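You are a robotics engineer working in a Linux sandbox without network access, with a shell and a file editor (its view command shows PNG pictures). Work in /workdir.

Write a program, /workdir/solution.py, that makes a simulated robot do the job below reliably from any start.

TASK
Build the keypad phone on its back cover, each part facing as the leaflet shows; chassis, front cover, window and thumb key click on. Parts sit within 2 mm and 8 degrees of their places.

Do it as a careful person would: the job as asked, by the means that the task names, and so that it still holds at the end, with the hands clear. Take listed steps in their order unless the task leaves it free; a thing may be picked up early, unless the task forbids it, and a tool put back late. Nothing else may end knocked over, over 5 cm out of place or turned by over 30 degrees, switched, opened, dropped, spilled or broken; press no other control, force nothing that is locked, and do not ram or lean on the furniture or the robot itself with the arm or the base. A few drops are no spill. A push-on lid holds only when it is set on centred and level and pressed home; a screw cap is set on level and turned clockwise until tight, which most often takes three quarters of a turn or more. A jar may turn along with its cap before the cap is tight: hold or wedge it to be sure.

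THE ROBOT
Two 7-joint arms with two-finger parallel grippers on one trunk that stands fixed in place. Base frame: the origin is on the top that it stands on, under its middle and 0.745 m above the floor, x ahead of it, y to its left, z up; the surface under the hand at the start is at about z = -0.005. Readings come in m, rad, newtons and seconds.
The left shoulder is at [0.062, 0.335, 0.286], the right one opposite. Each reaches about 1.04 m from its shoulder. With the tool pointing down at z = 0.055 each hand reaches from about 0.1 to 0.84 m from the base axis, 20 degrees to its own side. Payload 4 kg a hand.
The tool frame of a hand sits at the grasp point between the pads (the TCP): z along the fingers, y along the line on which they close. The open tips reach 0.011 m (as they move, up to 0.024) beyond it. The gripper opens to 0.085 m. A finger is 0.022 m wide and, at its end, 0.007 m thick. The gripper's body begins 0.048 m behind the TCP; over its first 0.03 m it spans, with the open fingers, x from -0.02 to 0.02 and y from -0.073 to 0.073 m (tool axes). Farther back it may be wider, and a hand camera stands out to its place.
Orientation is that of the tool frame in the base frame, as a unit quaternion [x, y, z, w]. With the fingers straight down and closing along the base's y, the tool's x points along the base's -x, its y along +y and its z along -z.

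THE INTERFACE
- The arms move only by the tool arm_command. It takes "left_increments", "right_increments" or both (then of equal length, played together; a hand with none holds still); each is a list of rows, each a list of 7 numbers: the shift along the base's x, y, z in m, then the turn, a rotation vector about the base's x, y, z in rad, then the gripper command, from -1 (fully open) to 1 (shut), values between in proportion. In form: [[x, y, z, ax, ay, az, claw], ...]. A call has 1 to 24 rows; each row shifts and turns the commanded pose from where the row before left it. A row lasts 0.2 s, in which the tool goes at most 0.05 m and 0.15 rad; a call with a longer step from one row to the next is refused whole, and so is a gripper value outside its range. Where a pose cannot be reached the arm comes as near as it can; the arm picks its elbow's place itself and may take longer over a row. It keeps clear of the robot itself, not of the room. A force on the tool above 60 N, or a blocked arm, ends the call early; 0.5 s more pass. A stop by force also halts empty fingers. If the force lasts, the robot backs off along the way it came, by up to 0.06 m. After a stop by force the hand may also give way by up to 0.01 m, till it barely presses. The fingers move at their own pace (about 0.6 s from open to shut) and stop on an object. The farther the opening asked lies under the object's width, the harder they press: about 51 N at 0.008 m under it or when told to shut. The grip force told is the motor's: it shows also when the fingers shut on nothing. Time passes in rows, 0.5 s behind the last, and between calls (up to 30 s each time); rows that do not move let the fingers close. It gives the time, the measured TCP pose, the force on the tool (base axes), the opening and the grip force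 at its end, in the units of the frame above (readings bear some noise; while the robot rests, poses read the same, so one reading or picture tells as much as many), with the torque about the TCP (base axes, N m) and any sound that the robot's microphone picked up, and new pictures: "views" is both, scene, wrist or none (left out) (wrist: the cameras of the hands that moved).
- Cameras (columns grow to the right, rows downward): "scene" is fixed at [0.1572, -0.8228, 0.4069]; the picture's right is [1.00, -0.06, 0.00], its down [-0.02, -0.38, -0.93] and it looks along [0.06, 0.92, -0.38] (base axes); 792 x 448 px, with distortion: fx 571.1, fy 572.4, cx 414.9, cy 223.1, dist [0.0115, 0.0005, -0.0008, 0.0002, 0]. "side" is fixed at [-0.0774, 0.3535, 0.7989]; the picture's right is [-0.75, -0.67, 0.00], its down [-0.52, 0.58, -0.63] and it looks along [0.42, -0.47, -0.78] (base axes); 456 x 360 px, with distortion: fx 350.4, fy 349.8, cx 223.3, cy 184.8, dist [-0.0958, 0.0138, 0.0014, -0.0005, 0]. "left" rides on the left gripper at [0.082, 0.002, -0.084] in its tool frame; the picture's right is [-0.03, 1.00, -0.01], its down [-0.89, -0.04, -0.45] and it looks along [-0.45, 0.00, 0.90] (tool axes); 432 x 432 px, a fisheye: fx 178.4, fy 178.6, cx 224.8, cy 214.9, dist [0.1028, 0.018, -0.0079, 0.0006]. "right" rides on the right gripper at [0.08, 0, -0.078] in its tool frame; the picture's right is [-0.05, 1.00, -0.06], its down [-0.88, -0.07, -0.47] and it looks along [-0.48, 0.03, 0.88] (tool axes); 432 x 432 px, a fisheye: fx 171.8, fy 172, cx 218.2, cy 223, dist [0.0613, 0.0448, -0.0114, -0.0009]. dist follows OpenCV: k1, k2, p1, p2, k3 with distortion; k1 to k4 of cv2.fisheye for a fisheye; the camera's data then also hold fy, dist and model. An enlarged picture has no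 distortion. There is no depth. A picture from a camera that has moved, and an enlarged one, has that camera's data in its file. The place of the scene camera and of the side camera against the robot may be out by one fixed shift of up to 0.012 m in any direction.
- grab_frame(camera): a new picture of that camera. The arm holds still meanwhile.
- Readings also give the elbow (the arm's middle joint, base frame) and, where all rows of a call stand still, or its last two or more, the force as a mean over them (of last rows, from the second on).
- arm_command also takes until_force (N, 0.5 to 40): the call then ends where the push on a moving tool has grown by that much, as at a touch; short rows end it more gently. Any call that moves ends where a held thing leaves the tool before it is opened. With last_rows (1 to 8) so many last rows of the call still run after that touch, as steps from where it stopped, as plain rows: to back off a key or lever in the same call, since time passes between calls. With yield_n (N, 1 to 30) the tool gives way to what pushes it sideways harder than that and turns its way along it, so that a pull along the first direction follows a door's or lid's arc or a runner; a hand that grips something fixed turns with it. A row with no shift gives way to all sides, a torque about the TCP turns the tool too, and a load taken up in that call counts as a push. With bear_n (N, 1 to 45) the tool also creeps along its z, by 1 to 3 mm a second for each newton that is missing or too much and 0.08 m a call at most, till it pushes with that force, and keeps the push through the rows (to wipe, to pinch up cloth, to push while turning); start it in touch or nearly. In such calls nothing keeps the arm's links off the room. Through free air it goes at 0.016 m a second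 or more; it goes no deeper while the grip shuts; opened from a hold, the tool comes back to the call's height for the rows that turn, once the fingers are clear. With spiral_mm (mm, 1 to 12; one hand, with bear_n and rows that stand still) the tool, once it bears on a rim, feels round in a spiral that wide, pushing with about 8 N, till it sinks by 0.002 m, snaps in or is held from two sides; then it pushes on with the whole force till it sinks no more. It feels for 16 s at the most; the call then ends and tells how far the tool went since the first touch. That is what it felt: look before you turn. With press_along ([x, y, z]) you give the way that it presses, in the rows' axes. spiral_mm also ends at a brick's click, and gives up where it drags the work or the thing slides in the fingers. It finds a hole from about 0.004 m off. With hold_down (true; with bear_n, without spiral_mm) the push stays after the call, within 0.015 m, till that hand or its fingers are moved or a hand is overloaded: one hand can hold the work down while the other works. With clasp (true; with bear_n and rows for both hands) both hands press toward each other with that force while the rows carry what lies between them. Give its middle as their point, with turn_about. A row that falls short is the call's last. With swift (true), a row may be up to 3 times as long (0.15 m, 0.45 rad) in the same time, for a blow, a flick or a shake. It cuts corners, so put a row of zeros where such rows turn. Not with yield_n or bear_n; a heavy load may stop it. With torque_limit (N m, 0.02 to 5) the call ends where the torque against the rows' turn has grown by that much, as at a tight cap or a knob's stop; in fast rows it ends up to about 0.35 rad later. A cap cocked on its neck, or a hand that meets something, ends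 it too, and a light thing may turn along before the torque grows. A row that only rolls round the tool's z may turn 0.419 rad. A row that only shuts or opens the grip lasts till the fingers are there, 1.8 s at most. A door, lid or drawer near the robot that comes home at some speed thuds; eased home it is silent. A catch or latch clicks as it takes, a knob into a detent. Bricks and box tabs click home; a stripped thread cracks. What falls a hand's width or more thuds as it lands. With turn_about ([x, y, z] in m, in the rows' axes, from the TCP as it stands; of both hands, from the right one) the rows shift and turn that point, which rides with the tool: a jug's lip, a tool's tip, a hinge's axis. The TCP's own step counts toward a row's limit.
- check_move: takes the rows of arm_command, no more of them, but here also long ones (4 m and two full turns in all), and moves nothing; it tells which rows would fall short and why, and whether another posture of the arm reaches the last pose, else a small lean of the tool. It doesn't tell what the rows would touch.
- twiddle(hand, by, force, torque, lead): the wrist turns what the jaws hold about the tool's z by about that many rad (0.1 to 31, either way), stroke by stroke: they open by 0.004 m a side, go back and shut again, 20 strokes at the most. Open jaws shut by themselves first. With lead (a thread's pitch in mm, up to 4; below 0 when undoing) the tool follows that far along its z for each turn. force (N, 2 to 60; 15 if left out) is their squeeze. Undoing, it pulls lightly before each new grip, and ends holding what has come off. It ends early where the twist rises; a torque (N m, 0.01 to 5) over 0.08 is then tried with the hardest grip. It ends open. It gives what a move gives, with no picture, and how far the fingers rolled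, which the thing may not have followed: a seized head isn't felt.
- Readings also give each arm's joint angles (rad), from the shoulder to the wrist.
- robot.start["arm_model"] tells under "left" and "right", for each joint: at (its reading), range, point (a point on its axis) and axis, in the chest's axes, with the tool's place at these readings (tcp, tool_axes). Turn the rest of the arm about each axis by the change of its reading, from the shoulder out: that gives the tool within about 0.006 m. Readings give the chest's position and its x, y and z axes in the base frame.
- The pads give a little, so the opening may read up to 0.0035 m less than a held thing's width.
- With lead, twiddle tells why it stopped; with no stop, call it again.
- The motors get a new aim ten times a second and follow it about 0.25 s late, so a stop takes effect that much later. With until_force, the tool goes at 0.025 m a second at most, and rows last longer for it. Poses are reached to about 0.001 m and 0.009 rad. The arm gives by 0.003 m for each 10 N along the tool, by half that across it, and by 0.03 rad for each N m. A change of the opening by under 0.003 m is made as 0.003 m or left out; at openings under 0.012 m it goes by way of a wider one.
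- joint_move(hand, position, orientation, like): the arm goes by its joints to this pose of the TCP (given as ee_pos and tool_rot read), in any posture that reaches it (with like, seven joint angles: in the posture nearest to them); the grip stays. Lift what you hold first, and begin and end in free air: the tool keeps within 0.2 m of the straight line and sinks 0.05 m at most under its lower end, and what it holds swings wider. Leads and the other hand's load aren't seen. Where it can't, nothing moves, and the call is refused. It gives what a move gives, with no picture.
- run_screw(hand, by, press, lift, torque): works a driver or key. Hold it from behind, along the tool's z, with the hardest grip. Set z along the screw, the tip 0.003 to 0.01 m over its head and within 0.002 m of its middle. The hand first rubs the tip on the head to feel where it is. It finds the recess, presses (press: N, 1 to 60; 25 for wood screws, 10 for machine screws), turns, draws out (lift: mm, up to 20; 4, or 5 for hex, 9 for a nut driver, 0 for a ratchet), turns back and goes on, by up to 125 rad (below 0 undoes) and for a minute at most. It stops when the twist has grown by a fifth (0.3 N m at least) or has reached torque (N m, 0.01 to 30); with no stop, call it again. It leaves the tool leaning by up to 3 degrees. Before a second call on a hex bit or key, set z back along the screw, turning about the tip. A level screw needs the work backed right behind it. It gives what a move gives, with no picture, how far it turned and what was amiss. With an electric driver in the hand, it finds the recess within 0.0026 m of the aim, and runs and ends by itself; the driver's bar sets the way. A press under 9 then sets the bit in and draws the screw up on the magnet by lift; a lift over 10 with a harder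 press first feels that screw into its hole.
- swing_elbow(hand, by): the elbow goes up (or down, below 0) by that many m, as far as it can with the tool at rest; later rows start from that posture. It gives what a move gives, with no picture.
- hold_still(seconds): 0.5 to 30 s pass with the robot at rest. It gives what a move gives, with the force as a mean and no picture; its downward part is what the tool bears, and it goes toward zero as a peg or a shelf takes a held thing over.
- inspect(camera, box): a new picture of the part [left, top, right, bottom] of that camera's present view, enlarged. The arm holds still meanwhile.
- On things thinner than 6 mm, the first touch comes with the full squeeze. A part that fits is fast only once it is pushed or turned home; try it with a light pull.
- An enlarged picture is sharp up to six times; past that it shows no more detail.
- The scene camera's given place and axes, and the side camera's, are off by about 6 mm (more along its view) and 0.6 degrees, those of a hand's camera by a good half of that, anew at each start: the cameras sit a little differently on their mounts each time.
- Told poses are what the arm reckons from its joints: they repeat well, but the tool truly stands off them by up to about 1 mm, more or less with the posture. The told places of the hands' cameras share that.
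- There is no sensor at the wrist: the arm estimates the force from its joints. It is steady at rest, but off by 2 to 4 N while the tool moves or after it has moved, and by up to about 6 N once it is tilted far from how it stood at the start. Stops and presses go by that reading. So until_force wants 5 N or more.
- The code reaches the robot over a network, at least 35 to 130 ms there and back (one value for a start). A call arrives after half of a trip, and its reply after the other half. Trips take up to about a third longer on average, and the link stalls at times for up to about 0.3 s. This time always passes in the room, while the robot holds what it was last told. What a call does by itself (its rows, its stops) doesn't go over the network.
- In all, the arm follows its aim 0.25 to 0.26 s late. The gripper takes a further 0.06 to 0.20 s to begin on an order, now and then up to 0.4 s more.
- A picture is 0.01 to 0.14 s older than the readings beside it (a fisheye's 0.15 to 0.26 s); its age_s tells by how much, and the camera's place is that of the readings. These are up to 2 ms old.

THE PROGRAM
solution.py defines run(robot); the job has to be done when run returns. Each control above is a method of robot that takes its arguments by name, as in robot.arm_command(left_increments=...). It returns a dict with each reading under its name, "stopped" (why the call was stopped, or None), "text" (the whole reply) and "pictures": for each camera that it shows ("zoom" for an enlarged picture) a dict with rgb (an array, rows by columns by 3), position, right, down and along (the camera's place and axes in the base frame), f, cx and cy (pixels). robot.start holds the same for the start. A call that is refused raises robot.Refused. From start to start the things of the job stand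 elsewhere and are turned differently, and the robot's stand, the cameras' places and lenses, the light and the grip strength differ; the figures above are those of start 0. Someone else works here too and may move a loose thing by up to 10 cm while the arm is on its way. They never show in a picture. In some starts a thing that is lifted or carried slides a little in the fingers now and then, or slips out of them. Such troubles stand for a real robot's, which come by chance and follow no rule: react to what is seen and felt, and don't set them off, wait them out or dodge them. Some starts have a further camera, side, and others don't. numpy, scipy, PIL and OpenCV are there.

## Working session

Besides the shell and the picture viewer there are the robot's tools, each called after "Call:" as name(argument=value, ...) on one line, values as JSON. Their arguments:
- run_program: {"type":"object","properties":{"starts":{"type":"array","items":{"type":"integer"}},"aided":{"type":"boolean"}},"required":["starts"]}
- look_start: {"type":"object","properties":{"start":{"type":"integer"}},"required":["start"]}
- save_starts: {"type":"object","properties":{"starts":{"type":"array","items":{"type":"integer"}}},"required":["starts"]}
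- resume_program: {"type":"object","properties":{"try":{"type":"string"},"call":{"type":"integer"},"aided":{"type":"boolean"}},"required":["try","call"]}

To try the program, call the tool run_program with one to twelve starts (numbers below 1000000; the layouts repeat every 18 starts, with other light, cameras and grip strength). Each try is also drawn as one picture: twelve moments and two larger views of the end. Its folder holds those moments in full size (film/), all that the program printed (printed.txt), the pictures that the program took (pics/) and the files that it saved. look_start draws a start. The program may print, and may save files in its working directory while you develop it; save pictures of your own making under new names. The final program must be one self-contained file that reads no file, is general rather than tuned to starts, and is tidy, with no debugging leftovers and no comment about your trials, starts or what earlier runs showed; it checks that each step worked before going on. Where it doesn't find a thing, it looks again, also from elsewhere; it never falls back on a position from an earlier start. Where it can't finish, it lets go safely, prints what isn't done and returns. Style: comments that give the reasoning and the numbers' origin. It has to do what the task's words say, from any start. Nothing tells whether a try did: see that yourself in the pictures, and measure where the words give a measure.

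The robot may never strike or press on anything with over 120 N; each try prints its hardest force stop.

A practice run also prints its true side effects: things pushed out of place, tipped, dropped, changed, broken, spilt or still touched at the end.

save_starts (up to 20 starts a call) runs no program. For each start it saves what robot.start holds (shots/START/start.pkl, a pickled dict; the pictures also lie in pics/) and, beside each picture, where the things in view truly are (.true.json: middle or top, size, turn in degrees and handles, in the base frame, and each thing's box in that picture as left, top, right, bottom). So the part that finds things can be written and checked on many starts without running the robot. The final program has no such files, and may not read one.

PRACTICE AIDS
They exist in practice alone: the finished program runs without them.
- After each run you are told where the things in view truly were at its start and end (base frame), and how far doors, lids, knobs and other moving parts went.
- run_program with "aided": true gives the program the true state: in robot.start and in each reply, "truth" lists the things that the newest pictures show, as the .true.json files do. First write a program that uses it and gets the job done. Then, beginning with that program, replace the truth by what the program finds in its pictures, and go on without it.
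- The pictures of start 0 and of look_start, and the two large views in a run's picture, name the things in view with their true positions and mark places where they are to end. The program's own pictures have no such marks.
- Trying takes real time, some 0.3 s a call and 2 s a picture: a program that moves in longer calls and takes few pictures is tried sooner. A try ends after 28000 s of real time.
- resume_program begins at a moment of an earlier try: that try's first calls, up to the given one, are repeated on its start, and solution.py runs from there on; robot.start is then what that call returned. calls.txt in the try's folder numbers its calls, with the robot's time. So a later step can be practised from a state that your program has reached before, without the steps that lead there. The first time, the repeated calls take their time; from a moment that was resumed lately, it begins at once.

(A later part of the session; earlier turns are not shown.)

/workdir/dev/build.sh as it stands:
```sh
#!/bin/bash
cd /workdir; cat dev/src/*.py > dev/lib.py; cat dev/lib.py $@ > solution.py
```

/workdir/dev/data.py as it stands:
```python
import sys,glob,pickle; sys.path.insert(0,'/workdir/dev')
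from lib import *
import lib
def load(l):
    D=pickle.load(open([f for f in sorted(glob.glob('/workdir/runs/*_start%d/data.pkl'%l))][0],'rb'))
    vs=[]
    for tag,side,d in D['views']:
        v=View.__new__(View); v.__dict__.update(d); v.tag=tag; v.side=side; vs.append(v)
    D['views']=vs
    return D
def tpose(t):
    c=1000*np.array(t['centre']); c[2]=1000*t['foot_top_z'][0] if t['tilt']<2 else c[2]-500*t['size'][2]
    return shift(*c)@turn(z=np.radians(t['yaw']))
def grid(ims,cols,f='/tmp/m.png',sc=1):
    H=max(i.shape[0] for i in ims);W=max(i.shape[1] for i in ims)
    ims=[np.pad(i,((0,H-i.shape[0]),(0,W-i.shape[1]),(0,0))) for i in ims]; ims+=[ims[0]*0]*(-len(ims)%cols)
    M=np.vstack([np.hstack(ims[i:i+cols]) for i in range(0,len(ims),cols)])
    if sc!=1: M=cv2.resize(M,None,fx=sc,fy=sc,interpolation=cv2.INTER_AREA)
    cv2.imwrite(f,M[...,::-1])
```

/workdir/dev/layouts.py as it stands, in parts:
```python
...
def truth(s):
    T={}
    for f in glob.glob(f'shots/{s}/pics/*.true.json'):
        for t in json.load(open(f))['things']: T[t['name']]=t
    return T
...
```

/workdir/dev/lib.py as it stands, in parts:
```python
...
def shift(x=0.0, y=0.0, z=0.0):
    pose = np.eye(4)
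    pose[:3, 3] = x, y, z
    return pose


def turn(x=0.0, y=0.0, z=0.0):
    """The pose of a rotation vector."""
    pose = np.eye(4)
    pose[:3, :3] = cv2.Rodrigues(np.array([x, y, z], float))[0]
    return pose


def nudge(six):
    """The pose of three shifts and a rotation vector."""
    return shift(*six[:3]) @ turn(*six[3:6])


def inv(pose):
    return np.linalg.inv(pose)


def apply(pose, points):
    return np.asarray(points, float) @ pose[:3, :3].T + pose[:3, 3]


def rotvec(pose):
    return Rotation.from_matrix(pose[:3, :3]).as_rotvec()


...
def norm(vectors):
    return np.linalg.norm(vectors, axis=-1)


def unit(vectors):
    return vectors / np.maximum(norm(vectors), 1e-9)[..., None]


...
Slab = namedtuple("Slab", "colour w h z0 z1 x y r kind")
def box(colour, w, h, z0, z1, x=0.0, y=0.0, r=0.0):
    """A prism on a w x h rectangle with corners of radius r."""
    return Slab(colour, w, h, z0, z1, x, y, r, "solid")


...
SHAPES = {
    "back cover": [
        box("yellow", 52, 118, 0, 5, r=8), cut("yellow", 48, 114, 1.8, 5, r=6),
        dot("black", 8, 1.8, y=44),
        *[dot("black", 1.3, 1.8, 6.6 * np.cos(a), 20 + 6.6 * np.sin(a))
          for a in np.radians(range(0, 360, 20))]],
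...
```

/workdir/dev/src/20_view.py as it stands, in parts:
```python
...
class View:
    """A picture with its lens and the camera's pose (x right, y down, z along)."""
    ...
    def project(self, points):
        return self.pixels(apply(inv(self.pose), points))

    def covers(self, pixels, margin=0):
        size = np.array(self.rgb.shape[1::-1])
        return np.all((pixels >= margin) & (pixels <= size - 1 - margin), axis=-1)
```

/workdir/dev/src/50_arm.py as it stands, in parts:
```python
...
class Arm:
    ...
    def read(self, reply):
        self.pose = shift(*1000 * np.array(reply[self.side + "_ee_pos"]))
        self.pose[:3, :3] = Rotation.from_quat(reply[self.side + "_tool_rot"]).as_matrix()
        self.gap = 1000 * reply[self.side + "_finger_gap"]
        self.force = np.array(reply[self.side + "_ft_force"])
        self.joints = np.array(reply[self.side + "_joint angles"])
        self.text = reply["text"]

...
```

View /tmp/m.png

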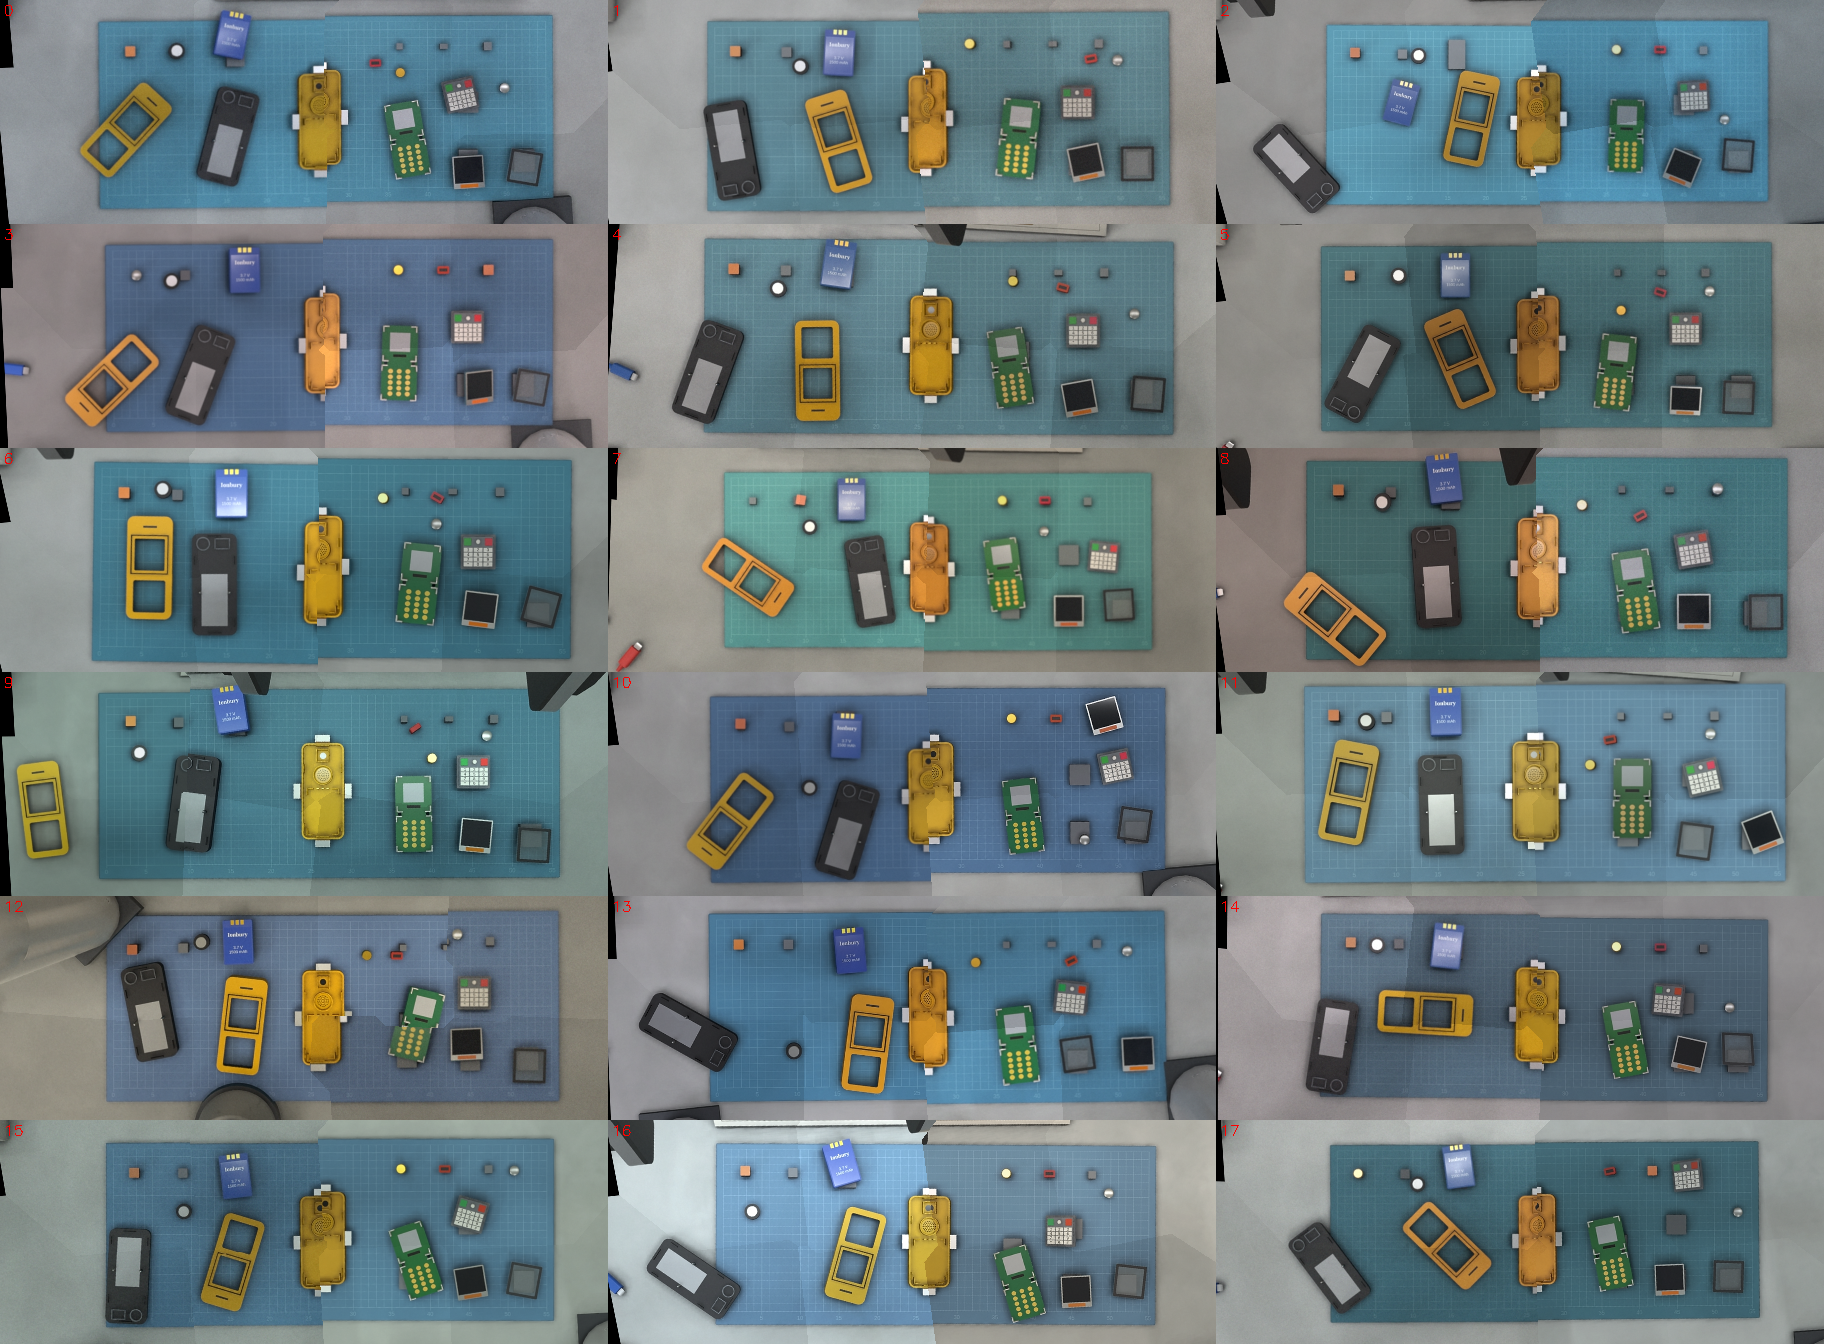

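```bash
cd /workdir
cat > dev/src/15_shape.py <<'E'
def tip_reach(gap):
    """How far the fingertips stand beyond the TCP: they swing on 57.5 mm links,
    from 10.6 mm when open to 23.8 mm when shut."""
    return np.sqrt(57.5 ** 2 - (gap / 2 - 5.6) ** 2) - 33.4


# One finger in its own axes: y from the tip toward the palm, z outward from the gripping face.
FINGER = [box("rubber", 22, 37.5, 0, 1.3, y=18.75, r=1.5), box("pad", 22, 37.5, 1.3, 6.6, y=18.75, r=1.5),
          box("unseen", 16, 30, 6.6, 21, y=25)]

# Typical look of each material in the hand cameras.
RGB = {"yellow": (190, 145, 40), "black": (55, 55, 58), "orange": (220, 120, 50), "steel": (170, 170, 172),
       "blue": (55, 75, 170), "gold": (215, 185, 85), "red": (175, 45, 55), "green": (45, 115, 65),
       "glass": (42, 44, 50), "grey": (100, 102, 110), "white": (200, 198, 198), "clear": (105, 125, 140),
       "rubber": (28, 28, 30), "pad": (115, 115, 120), "unseen": (30, 30, 30), "ground": (85, 130, 155)}
MATERIALS = list(RGB)
GROUND, UNSEEN = MATERIALS.index("ground"), MATERIALS.index("unseen")
PALETTE = np.array(list(RGB.values()), float)

Hits = namedtuple("Hits", "depth material upright face")


def outside(slab, points):
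    """Distance of points from a slab's outline, seen from above; negative inside."""
    beyond = np.abs(points[..., :2] - (slab.x, slab.y)) - (slab.w / 2 - slab.r, slab.h / 2 - slab.r)
    return norm(np.maximum(beyond, 0)) + np.minimum(beyond.max(-1), 0) - slab.r


def outline(slab):
    """Points along a slab's outline, with their outward normals."""
    half = np.array([slab.w, slab.h]) / 2 - slab.r
    spacing = np.clip((slab.w + slab.h) / 30, 0.7, 2.0) * (1.5 if slab.kind == "mark" else 1)
    points, normals = [], []
    corners = half * [(1, 1), (-1, 1), (-1, -1), (1, -1)]
    for k in range(4):
        count = int(round(norm(corners[k] - corners[k - 1]) / spacing))
        bend = int(round(slab.r * np.pi / 2 / spacing))
        stops = [(corners[k - 1] + (corners[k] - corners[k - 1]) * (i + 0.5) / count, k) for i in range(count)]
        stops += [(corners[k], k + (i + 0.5) / bend) for i in range(bend)]
        for centre, quarter in stops:
            normals.append([np.cos(quarter * np.pi / 2), np.sin(quarter * np.pi / 2), 0])
            points.append([*(centre + (slab.x, slab.y)), 0] + slab.r * np.array(normals[-1]))
    return np.reshape(points, (-1, 3)), np.reshape(normals, (-1, 3))


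class Shape:
    """Slabs at their true size: their edges, and what a ray meets first."""

    def __init__(self, slabs, scale=1.0):
        self.slabs = [Slab(s.colour, *(scale * np.array(s[1:-1], float)), s.kind) for s in slabs]
        self.body = self.slabs[0]
        self.height = max(s.z1 for s in self.slabs)
        self.radius = np.hypot(self.body.w / 2 - self.body.r, self.body.h / 2 - self.body.r) + self.body.r
        self.middle = np.array([self.body.x, self.body.y, self.height / 2])
        rims = []
        for slab in self.slabs:
            points, normals = outline(slab)
            for z, cap in ((slab.z1, 1), (slab.z0, -1))[:1 if slab.kind == "mark" else 2]:
                cap = cap if slab.kind == "solid" else 0
                rims.append(np.c_[points + (0, 0, z), normals, np.full(len(points), cap)])
        rims = np.concatenate(rims)
        self.points, self.normals, self.caps = rims[:, :3], rims[:, 3:6], rims[:, 6]

    @staticmethod
    def span(slab, origins, rays):
        """Where rays enter and leave a slab, and whether they do so by its sides."""
        count = 4 if slab.r == 0 else 8 if slab.r < 1.6 else 32
        angles = np.arange(count) * 2 * np.pi / count
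        sides = np.stack([np.cos(angles), np.sin(angles), 0 * angles], axis=1)
        reach = np.abs(sides) @ (slab.w / 2 - slab.r, slab.h / 2 - slab.r, 0) + slab.r + sides @ (slab.x, slab.y, 0)
        planes = np.vstack([sides, (0, 0, 1), (0, 0, -1)]).T
        rate = rays @ planes
        rate[rate == 0] = 1e-12
        depth = (np.r_[reach, slab.z1, -slab.z0] - origins @ planes) / rate
        entries, exits = np.where(rate < 0, depth, -np.inf), np.where(rate > 0, depth, np.inf)
        near, far = entries.max(1), exits.min(1)
        miss = near >= far
        near[miss] = far[miss] = np.inf
        return near, far, entries.argmax(1) < count, exits.argmin(1) < count

    def cast(self, origins, rays):
        spans = {i: self.span(s, origins, rays) for i, s in enumerate(self.slabs) if s.kind != "mark"}
        depth, face = np.full(len(rays), np.inf), np.full(len(rays), -1)
        upright = np.zeros(len(rays), bool)
        for i, (near, far, near_side, far_side) in spans.items():
            at, side = (near, near_side) if self.slabs[i].kind == "solid" else (far, far_side)
            filled = np.zeros(len(rays), bool)
            for j, (start, end, _, _) in spans.items():
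                filled[(start < at + 0.01) & (at + 0.01 < end)] = self.slabs[j].kind == "solid"
            first = filled & (at < depth)
            depth[first], face[first], upright[first] = at[first], i, side[first]
        flat = np.flatnonzero((face >= 0) & ~upright)
        spots = np.broadcast_to(origins, rays.shape)[flat] + rays[flat] * depth[flat, None]
        for i, slab in enumerate(self.slabs):
            if slab.kind == "mark":
                face[flat[(np.abs(spots[:, 2] - slab.z1) < 0.6) & (outside(slab, spots) < 0)]] = i
        materials = np.array([MATERIALS.index(s.colour) for s in self.slabs] + [GROUND])
        return Hits(depth, materials[face], upright, face)


def cast(things, origins, rays):
    """What rays meet first among (shape, pose) pairs; faces of later things count from 100 up."""
    best = None
    for k, (shape, pose) in enumerate(things):
        back = inv(pose)
        hits = shape.cast(apply(back, origins), rays @ back[:3, :3].T)
        hits = hits._replace(face=hits.face + 100 * k)
        best = hits if best is None else Hits(*(np.where(hits.depth < best.depth, a, b) for a, b in zip(hits, best)))
    return best


def paint(hits, ground=RGB["ground"]):
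    """The colours to expect; the light comes from above, so sides are darker."""
    colours = PALETTE[hits.material] * np.where(hits.upright, 0.55, 1)[:, None]
    return np.where((hits.material == GROUND)[:, None], ground, colours)


FINGER_SHAPE = Shape(FINGER)
LINKAGE_SHAPE = Shape([box("unseen", 44, 150, -60, 0)])


def finger_poses(gap):
    return [turn(z=a) @ shift(0, gap / 2, tip_reach(gap)) @ turn(x=-np.pi / 2) for a in (0, np.pi)]


def hand_things(view):
    """The fingers and their linkage, which hide part of a hand camera's picture."""
    return [*[(FINGER_SHAPE, view.tool @ pose) for pose in finger_poses(view.gap)],
            (LINKAGE_SHAPE, view.tool @ shift(z=tip_reach(view.gap) - 38))]


E
cat > dev/src/30_fit.py <<'E'
# ------------------------------------------------------------------ fitting shapes to pictures

def sample(image, pixels):
    """The image's values at pixel positions; the leading axes are kept."""
    flat = np.asarray(pixels, np.float32).reshape(len(pixels), -1, 2)
    values = cv2.remap(image, flat, None, cv2.INTER_LINEAR, borderMode=cv2.BORDER_REPLICATE)
    return values.reshape(pixels.shape[:-1] + image.shape[2:])


class Edges:
    """The edges of a posed shape that one picture should show."""

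    def __init__(self, view, shape, pose, others=()):
        self.view = view
        eye = view.pose[:3, 3]
        sight = apply(inv(pose), eye) - shape.points
        pixels = view.project(apply(pose, shape.points))
        facing = (shape.caps * sight[:, 2] >= 0) | ((sight * shape.normals).sum(1) > 0)
        keep = facing & view.covers(pixels, 4)
        points, pixels = shape.points[keep], pixels[keep]
        along = unit(view.project(apply(pose, points + 0.1 * np.cross(shape.normals[keep], (0, 0, 1)))) - pixels)
        across = along[:, ::-1] * (1, -1)
        self.zoom = view.focal[0] / max(apply(inv(view.pose) @ pose, shape.middle)[2], 30)      # px per mm

        # A ray 0.25 mm to either side tells what lies there and whether something is in front.
        things = [(shape, pose), *others]
        before, after = (cast(things, eye, view.rays(pixels + k * self.zoom * across)) for k in (-0.25, 0.25))
        nearest = np.minimum(before.depth, after.depth) - norm(apply(pose, points) - eye)
        step = paint(after) - paint(before)
        keep = (np.abs(nearest) < 1.5) & (norm(step) > 1) & (before.material != UNSEEN) & (after.material != UNSEEN)
        self.points, self.pixels, self.across = points[keep], pixels[keep], across[keep]
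        self.step = unit(step[keep])
        self.materials = before.material[keep], after.material[keep]
        # A crease between faces of one colour shows only by shading, and an edge
        # at a side face lies in shadow or mirrors the mat: both count for less.
        sided = np.where(before.depth < after.depth, before.upright, after.upright) & (
            np.abs(np.minimum(before.depth, 1e4) - np.minimum(after.depth, 1e4)) > 1.5)
        self.trust = np.where(before.material == after.material, 0.4, np.where(sided, 0.5, 1.0))[keep]

    def sweep(self, radius):
        """The shift in the picture, up to `radius` mm, that lays the edges best on its own."""
        shrink = min(1.0, 2.5 / self.zoom)      # 0.4 mm a pixel forgives a slightly wrong shape
        image = cv2.resize(self.view.rgb, None, fx=shrink, fy=shrink, interpolation=cv2.INTER_AREA)
        image = cv2.GaussianBlur(image.astype(np.float32), (0, 0), 1.0)
        reach = int(radius * self.zoom * shrink) + 1
        slopes = np.concatenate([cv2.Sobel(image, -1, *order) / 8 for order in ((1, 0), (0, 1))], axis=2)
        slopes /= (norm(slopes) + 0.04 * (image.mean(2) + 30))[..., None]
        slopes = np.pad(slopes, ((reach, reach + 2), (reach, reach + 2), (0, 0)))
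        votes = np.zeros((2 * reach + 1,) * 2, np.float32)
        spots = np.round((self.pixels + 0.5) * shrink - 0.5).astype(int)
        for (u, v), across, step, trust in zip(spots, self.across, self.step, self.trust):
            votes += slopes[v:v + 2 * reach + 1, u:u + 2 * reach + 1] @ np.outer(across, trust * step).astype(np.float32).ravel()
        v, u = np.unravel_index(votes.argmax(), votes.shape)
        return np.array([u - reach, v - reach]) / shrink, votes.max() / max(self.trust.sum(), 1)

    def search(self, radius):
        """Find the four likeliest steps in the picture within `radius` mm across each edge point."""
        reach = int(radius * self.zoom) + 6
        offsets = np.arange(-reach, reach + 1.0)
        lines = self.pixels[:, None] + offsets[:, None] * self.across[:, None]
        along = (self.across[:, ::-1] * (1, -1))[:, None]
        image = self.view.rgb.astype(np.float32)
        profile = sum(sample(image, lines + k * along) for k in (-1.5, -0.5, 0.5, 1.5)) / 4
        slope = cv2.filter2D(profile, -1, np.array([[-0.1, -0.4, -0.5, 0, 0.5, 0.4, 0.1]]), borderType=cv2.BORDER_REPLICATE)
        size = norm(slope)
        contrast = size / (profile.mean(2) + 30)
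        agreement = np.clip((unit(slope) * self.step[:, None]).sum(2) + 0.3, 0, 1)
        weight = contrast ** 2 / (contrast ** 2 + 0.15 ** 2) * (0.3 + 0.7 * agreement)
        left, middle, right = size[:, :-2], size[:, 1:-1], size[:, 2:]
        weight = weight[:, 1:-1] * ((middle >= left) & (middle > right))
        offsets = offsets[1:-1] + 0.5 * (left - right) / np.minimum(left + right - 2 * middle, -1e-6)
        best = np.argsort(-weight, axis=1)[:, :4]
        self.offsets, self.weights = (np.take_along_axis(a, best, 1) for a in (offsets, weight))
        self.offsets = np.clip(self.offsets, -reach, reach)
        return self

    def travel(self, local):
        """How many pixels each edge point moves across itself when the shape stands at `local`."""
        return ((self.view.pixels(apply(local, self.points)) - self.pixels) * self.across).sum(1)


def settle(edges, place, start, spread, firmness, blur, seeds):
    """Move the parameters until the edges lie on steps in the pictures.

    place(x) gives each shape's pose in its camera. Every point is drawn softly to its
    candidate steps while the range shrinks from `blur` mm to about a pixel; several
    seeds, scattered by `spread`, guard against settling on a neighbouring edge.
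    `firmness` is one over the standard deviation that each parameter has about zero.
    Returns the parameters and, for each set of edges, the share that found a step.
    """
    def travel(x):
        return np.concatenate([e.travel(local) for e, local in zip(edges, place(x))])

    base = travel(start)
    rates = np.stack([travel(start + 1e-4 * axis) - base for axis in np.eye(len(start))], axis=1) / 1e-4
    offsets = np.concatenate([e.offsets for e in edges]) - base[:, None]
    weights, trust = np.concatenate([e.weights for e in edges]), np.concatenate([e.trust for e in edges])
    zoom = np.concatenate([np.full(len(e.points), e.zoom) for e in edges])
    moves = np.random.default_rng(0).normal(size=(seeds, len(start))) * spread
    moves[0] = 0
    for width in np.geomspace(blur, 0.1, 9):
        width = np.hypot(width * zoom, 0.6)[:, None]
        misses = offsets - (moves @ rates.T)[..., None]
        pulls = weights * np.exp(-0.5 * (misses / width) ** 2)
        # Neighbouring points share their errors, so about ten of them count as one.
        share = trust / (pulls.sum(2) + 0.15) / (10 * width[:, 0] ** 2)
        stiffness = (rates.T * (share * pulls.sum(2))[:, None]) @ rates + np.diag(firmness ** 2)
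        push = (share * (pulls * misses).sum(2)) @ rates - (start + moves) * firmness ** 2
        moves = moves + np.linalg.solve(stiffness, push[..., None])[..., 0]
    found = pulls.max(2) * trust
    best = np.argmax(found.sum(1) - (((start + moves) * firmness) ** 2).sum(1))
    ends = np.cumsum([len(e.points) for e in edges])[:-1]
    return start + moves[best], [f.sum() / e.trust.sum() for f, e in zip(np.split(found[best], ends), edges)]


def fit(views, shape, pose, leeway, others=(), radius=2.5):
    """The pose near `pose` at which the shape's edges fit the pictures, and the share that fit.

    leeway: how far the pose may be off, as six standard deviations along and about
    the base axes, about the shape's middle.
    """
    middle = shift(*apply(pose, shape.middle))

    def posed(x):
        return middle @ nudge(x) @ inv(middle) @ pose

    # The arm misjudges its own place a little differently in each posture (0.15 mm between near ones).
    extra = 3 * (len(views) - 1)
    firmness = 1 / np.r_[leeway, [0.15] * extra]
    spread = np.r_[np.minimum(leeway, [radius / 2.5] * 3 + [radius / 2.5 / shape.radius] * 3), [0] * extra]

    def place(x):
        drifts = np.vstack([np.zeros(3), x[6:].reshape(-1, 3)])
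        return [inv(view.pose) @ shift(*drift) @ posed(x) for view, drift in zip(views, drifts - drifts.mean(0))]

    x = np.zeros(6 + extra)
    for reach, blur, seeds in ((radius, radius / 4, 16), (1.2, 0.3, 1), (0.6, 0.15, 1)):
        edges = [Edges(view, shape, posed(x), [*others, *hand_things(view)]) for view in views]
        if min(len(e.points) for e in edges) < 12:
            return pose, 0.0
        x, shares = settle([e.search(reach) for e in edges], place, x, spread, firmness, blur, seeds)
    return posed(x), float(np.mean(shares))


def crossing(origins, rays, guess, pull):
    """The point nearest to all rays; `pull` draws it weakly to the guess, which one ray needs."""
    across = [np.eye(3) - np.outer(ray, ray) for ray in rays]
    return np.linalg.solve(sum(across) + pull * np.eye(3), sum(a @ o for a, o in zip(across, origins)) + pull * guess)


def align(views, shape, pose, radius, others=()):
    """Shift a pose by up to `radius` mm so that its edges meet each picture's; also how well they do."""
    middle = apply(pose, shape.middle)
    sweeps = [Edges(view, shape, pose, [*others, *hand_things(view)]).sweep(radius) for view in views]
    rays = [view.rays(view.project(middle) + moved) for view, (moved, _) in zip(views, sweeps)]
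    point = crossing([view.pose[:3, 3] for view in views], rays, middle, 1e-3)
    return shift(*(point - middle)) @ pose, np.mean([vote for _, vote in sweeps])


E
python3 - <<'E'
s=open('dev/src/20_view.py').read()
s=s.replace('''    def covers(''','''    def rays(self, pixels):
        """Lines of sight of an enlarged picture's pixels, in the base axes."""
        side = (pixels - self.centre) / self.focal
        return unit(np.concatenate([side, np.ones_like(side[..., :1])], axis=-1)) @ self.pose[:3, :3].T

    def covers(''')
open('dev/src/20_view.py','w').write(s)
open('dev/data.py','a').write('''
def draw(v,things,others=(),k=1,crop=None,txt=None):
    im=cv2.resize(v.rgb,None,fx=k,fy=k,interpolation=cv2.INTER_CUBIC); allp=[]
    for sh,po in things:
        e=Edges(v,sh,po,[t for t in things if t[1] is not po]+list(others))
        for p,t in zip((e.pixels+.5)*k-.5,e.trust): cv2.circle(im,(int(round(p[0]*8)),int(round(p[1]*8))),5,(255,0,255) if t==1 else (0,255,0),-1,cv2.LINE_AA,3); allp.append(p)
    if crop and allp:
        allp=np.array(allp); c=(allp.min(0)+allp.max(0))/2; h=np.ptp(allp,axis=0).max()*.58+4
        im=cv2.resize(cv2.getRectSubPix(im,(int(2*h),int(2*h)),tuple(c.tolist())),(crop,crop),interpolation=cv2.INTER_AREA)
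    elif crop: im=cv2.resize(im,(crop,crop))
    if txt: cv2.putText(im,txt,(2,12),0,.42,(255,255,255))
    return im
def load5(i):
    d=pickle.load(open(glob.glob('/workdir/runs/005_start0/%03d_*.pkl'%i)[0],'rb')); x=np.load('/workdir/runs/005_start0/he.npy')
    v=View(d); v.pose=v.told@nudge(np.r_[x[:3]*1000,x[3:6]]); v.gap=d['gap']*1000
    v.tool=shift(*d['tcp']*1000); v.tool[:3,:3]=d['R']; v.truth=d['truth']; return v
''')
E
dev/build.sh; cat > /tmp/t.py <<'E'
import sys; sys.path.insert(0,'/workdir/dev')
from data import *
import time
V=[load5(i) for i in range(8,113)]
print(np.std([(inv(v.tool)@v.told)[:3,3] for v in V],0))
ims=[draw(load5(i),[(FINGER_SHAPE,load5(i).tool@p) for p in finger_poses(load5(i).gap)],crop=380) for i in(9,13,16)]
for n,tn,i0,c in[('back cover',0,29,12),('chassis',0,41,12),('front cover',0,53,12),('board','main board',65,12),('window','screen window',77,4),('thumb key',0,81,4),('keypad',0,85,4),('screen','screen module',89,4),('buzzer','buzzer motor',93,4),('earpiece',0,97,4),('battery','phone battery',101,4),('speaker','loudspeaker',105,4),('camera','camera module',109,4)]:
    vs=[load5(i) for i in range(i0,i0+c)]; sh=Shape(SHAPES[n],1.024); p=tpose(vs[0].truth[tn or n]); t=time.time()
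    q,s=fit(vs,sh,p,[3,3,3,.05,.05,.05]); print(n,np.round(q[:3,3]-p[:3,3],2),np.round(q[2,3]+1.32,2),np.round(np.degrees(rotvec(q@inv(p))),1),round(s,2),round(time.time()-t,2))
    if n!='board': ims.append(draw(vs[1 if c==4 else 5],[(sh,q)],hand_things(vs[1 if c==4 else 5]),k=2,crop=380))
grid(ims,5)
E
python3 /tmp/t.py
```

```text
[0.16821871 0.1557762  0.19022781]
back cover [-0.51  0.18 -0.39] -0.07 [ 0.2 -0.1  0.1] 0.61 0.27
chassis [-0.74  0.48 -0.41] -0.09 [ 0.2  0.  -0.1] 0.79 0.18
front cover [-0.75  0.69 -0.51] -0.19 [ 0.1  0.1 -0. ] 0.6 0.38
board [-0.43  0.8  -0.37] 6.95 [ 0.1  0.  -0.4] 0.69 0.29
window [ 0.04  0.63 -0.73] 6.59 [0.  0.2 0.2] 0.85 0.05
thumb key [ 0.17  0.83 -0.25] 0.07 [0.2 0.2 0. ] 0.49 0.04
keypad [-0.3   0.41  0.46] 7.78 [ 0.1 -0.  -0.6] 0.72 0.13
screen [-0.5   0.73 -0.41] 6.91 [ 0.   0.1 -0.6] 0.87 0.05
buzzer [-0.64  1.17 -0.62] -0.3 [0.8 1.8 0. ] 0.53 0.04
earpiece [-0.08  1.05 -0.39] -0.07 [ 0.3  0.1 -0.5] 0.76 0.04
battery [-1.1   0.57 -0.36] 6.96 [ 0.1 -0.1  0.2] 0.57 0.05
speaker [-0.79  0.74 -0.32] 7.0 [0.3 0.5 0. ] 0.47 0.05
camera [-1.09  0.43 -0.32] 7.0 [ 0.1 -0.5  0. ] 0.71 0.05
```

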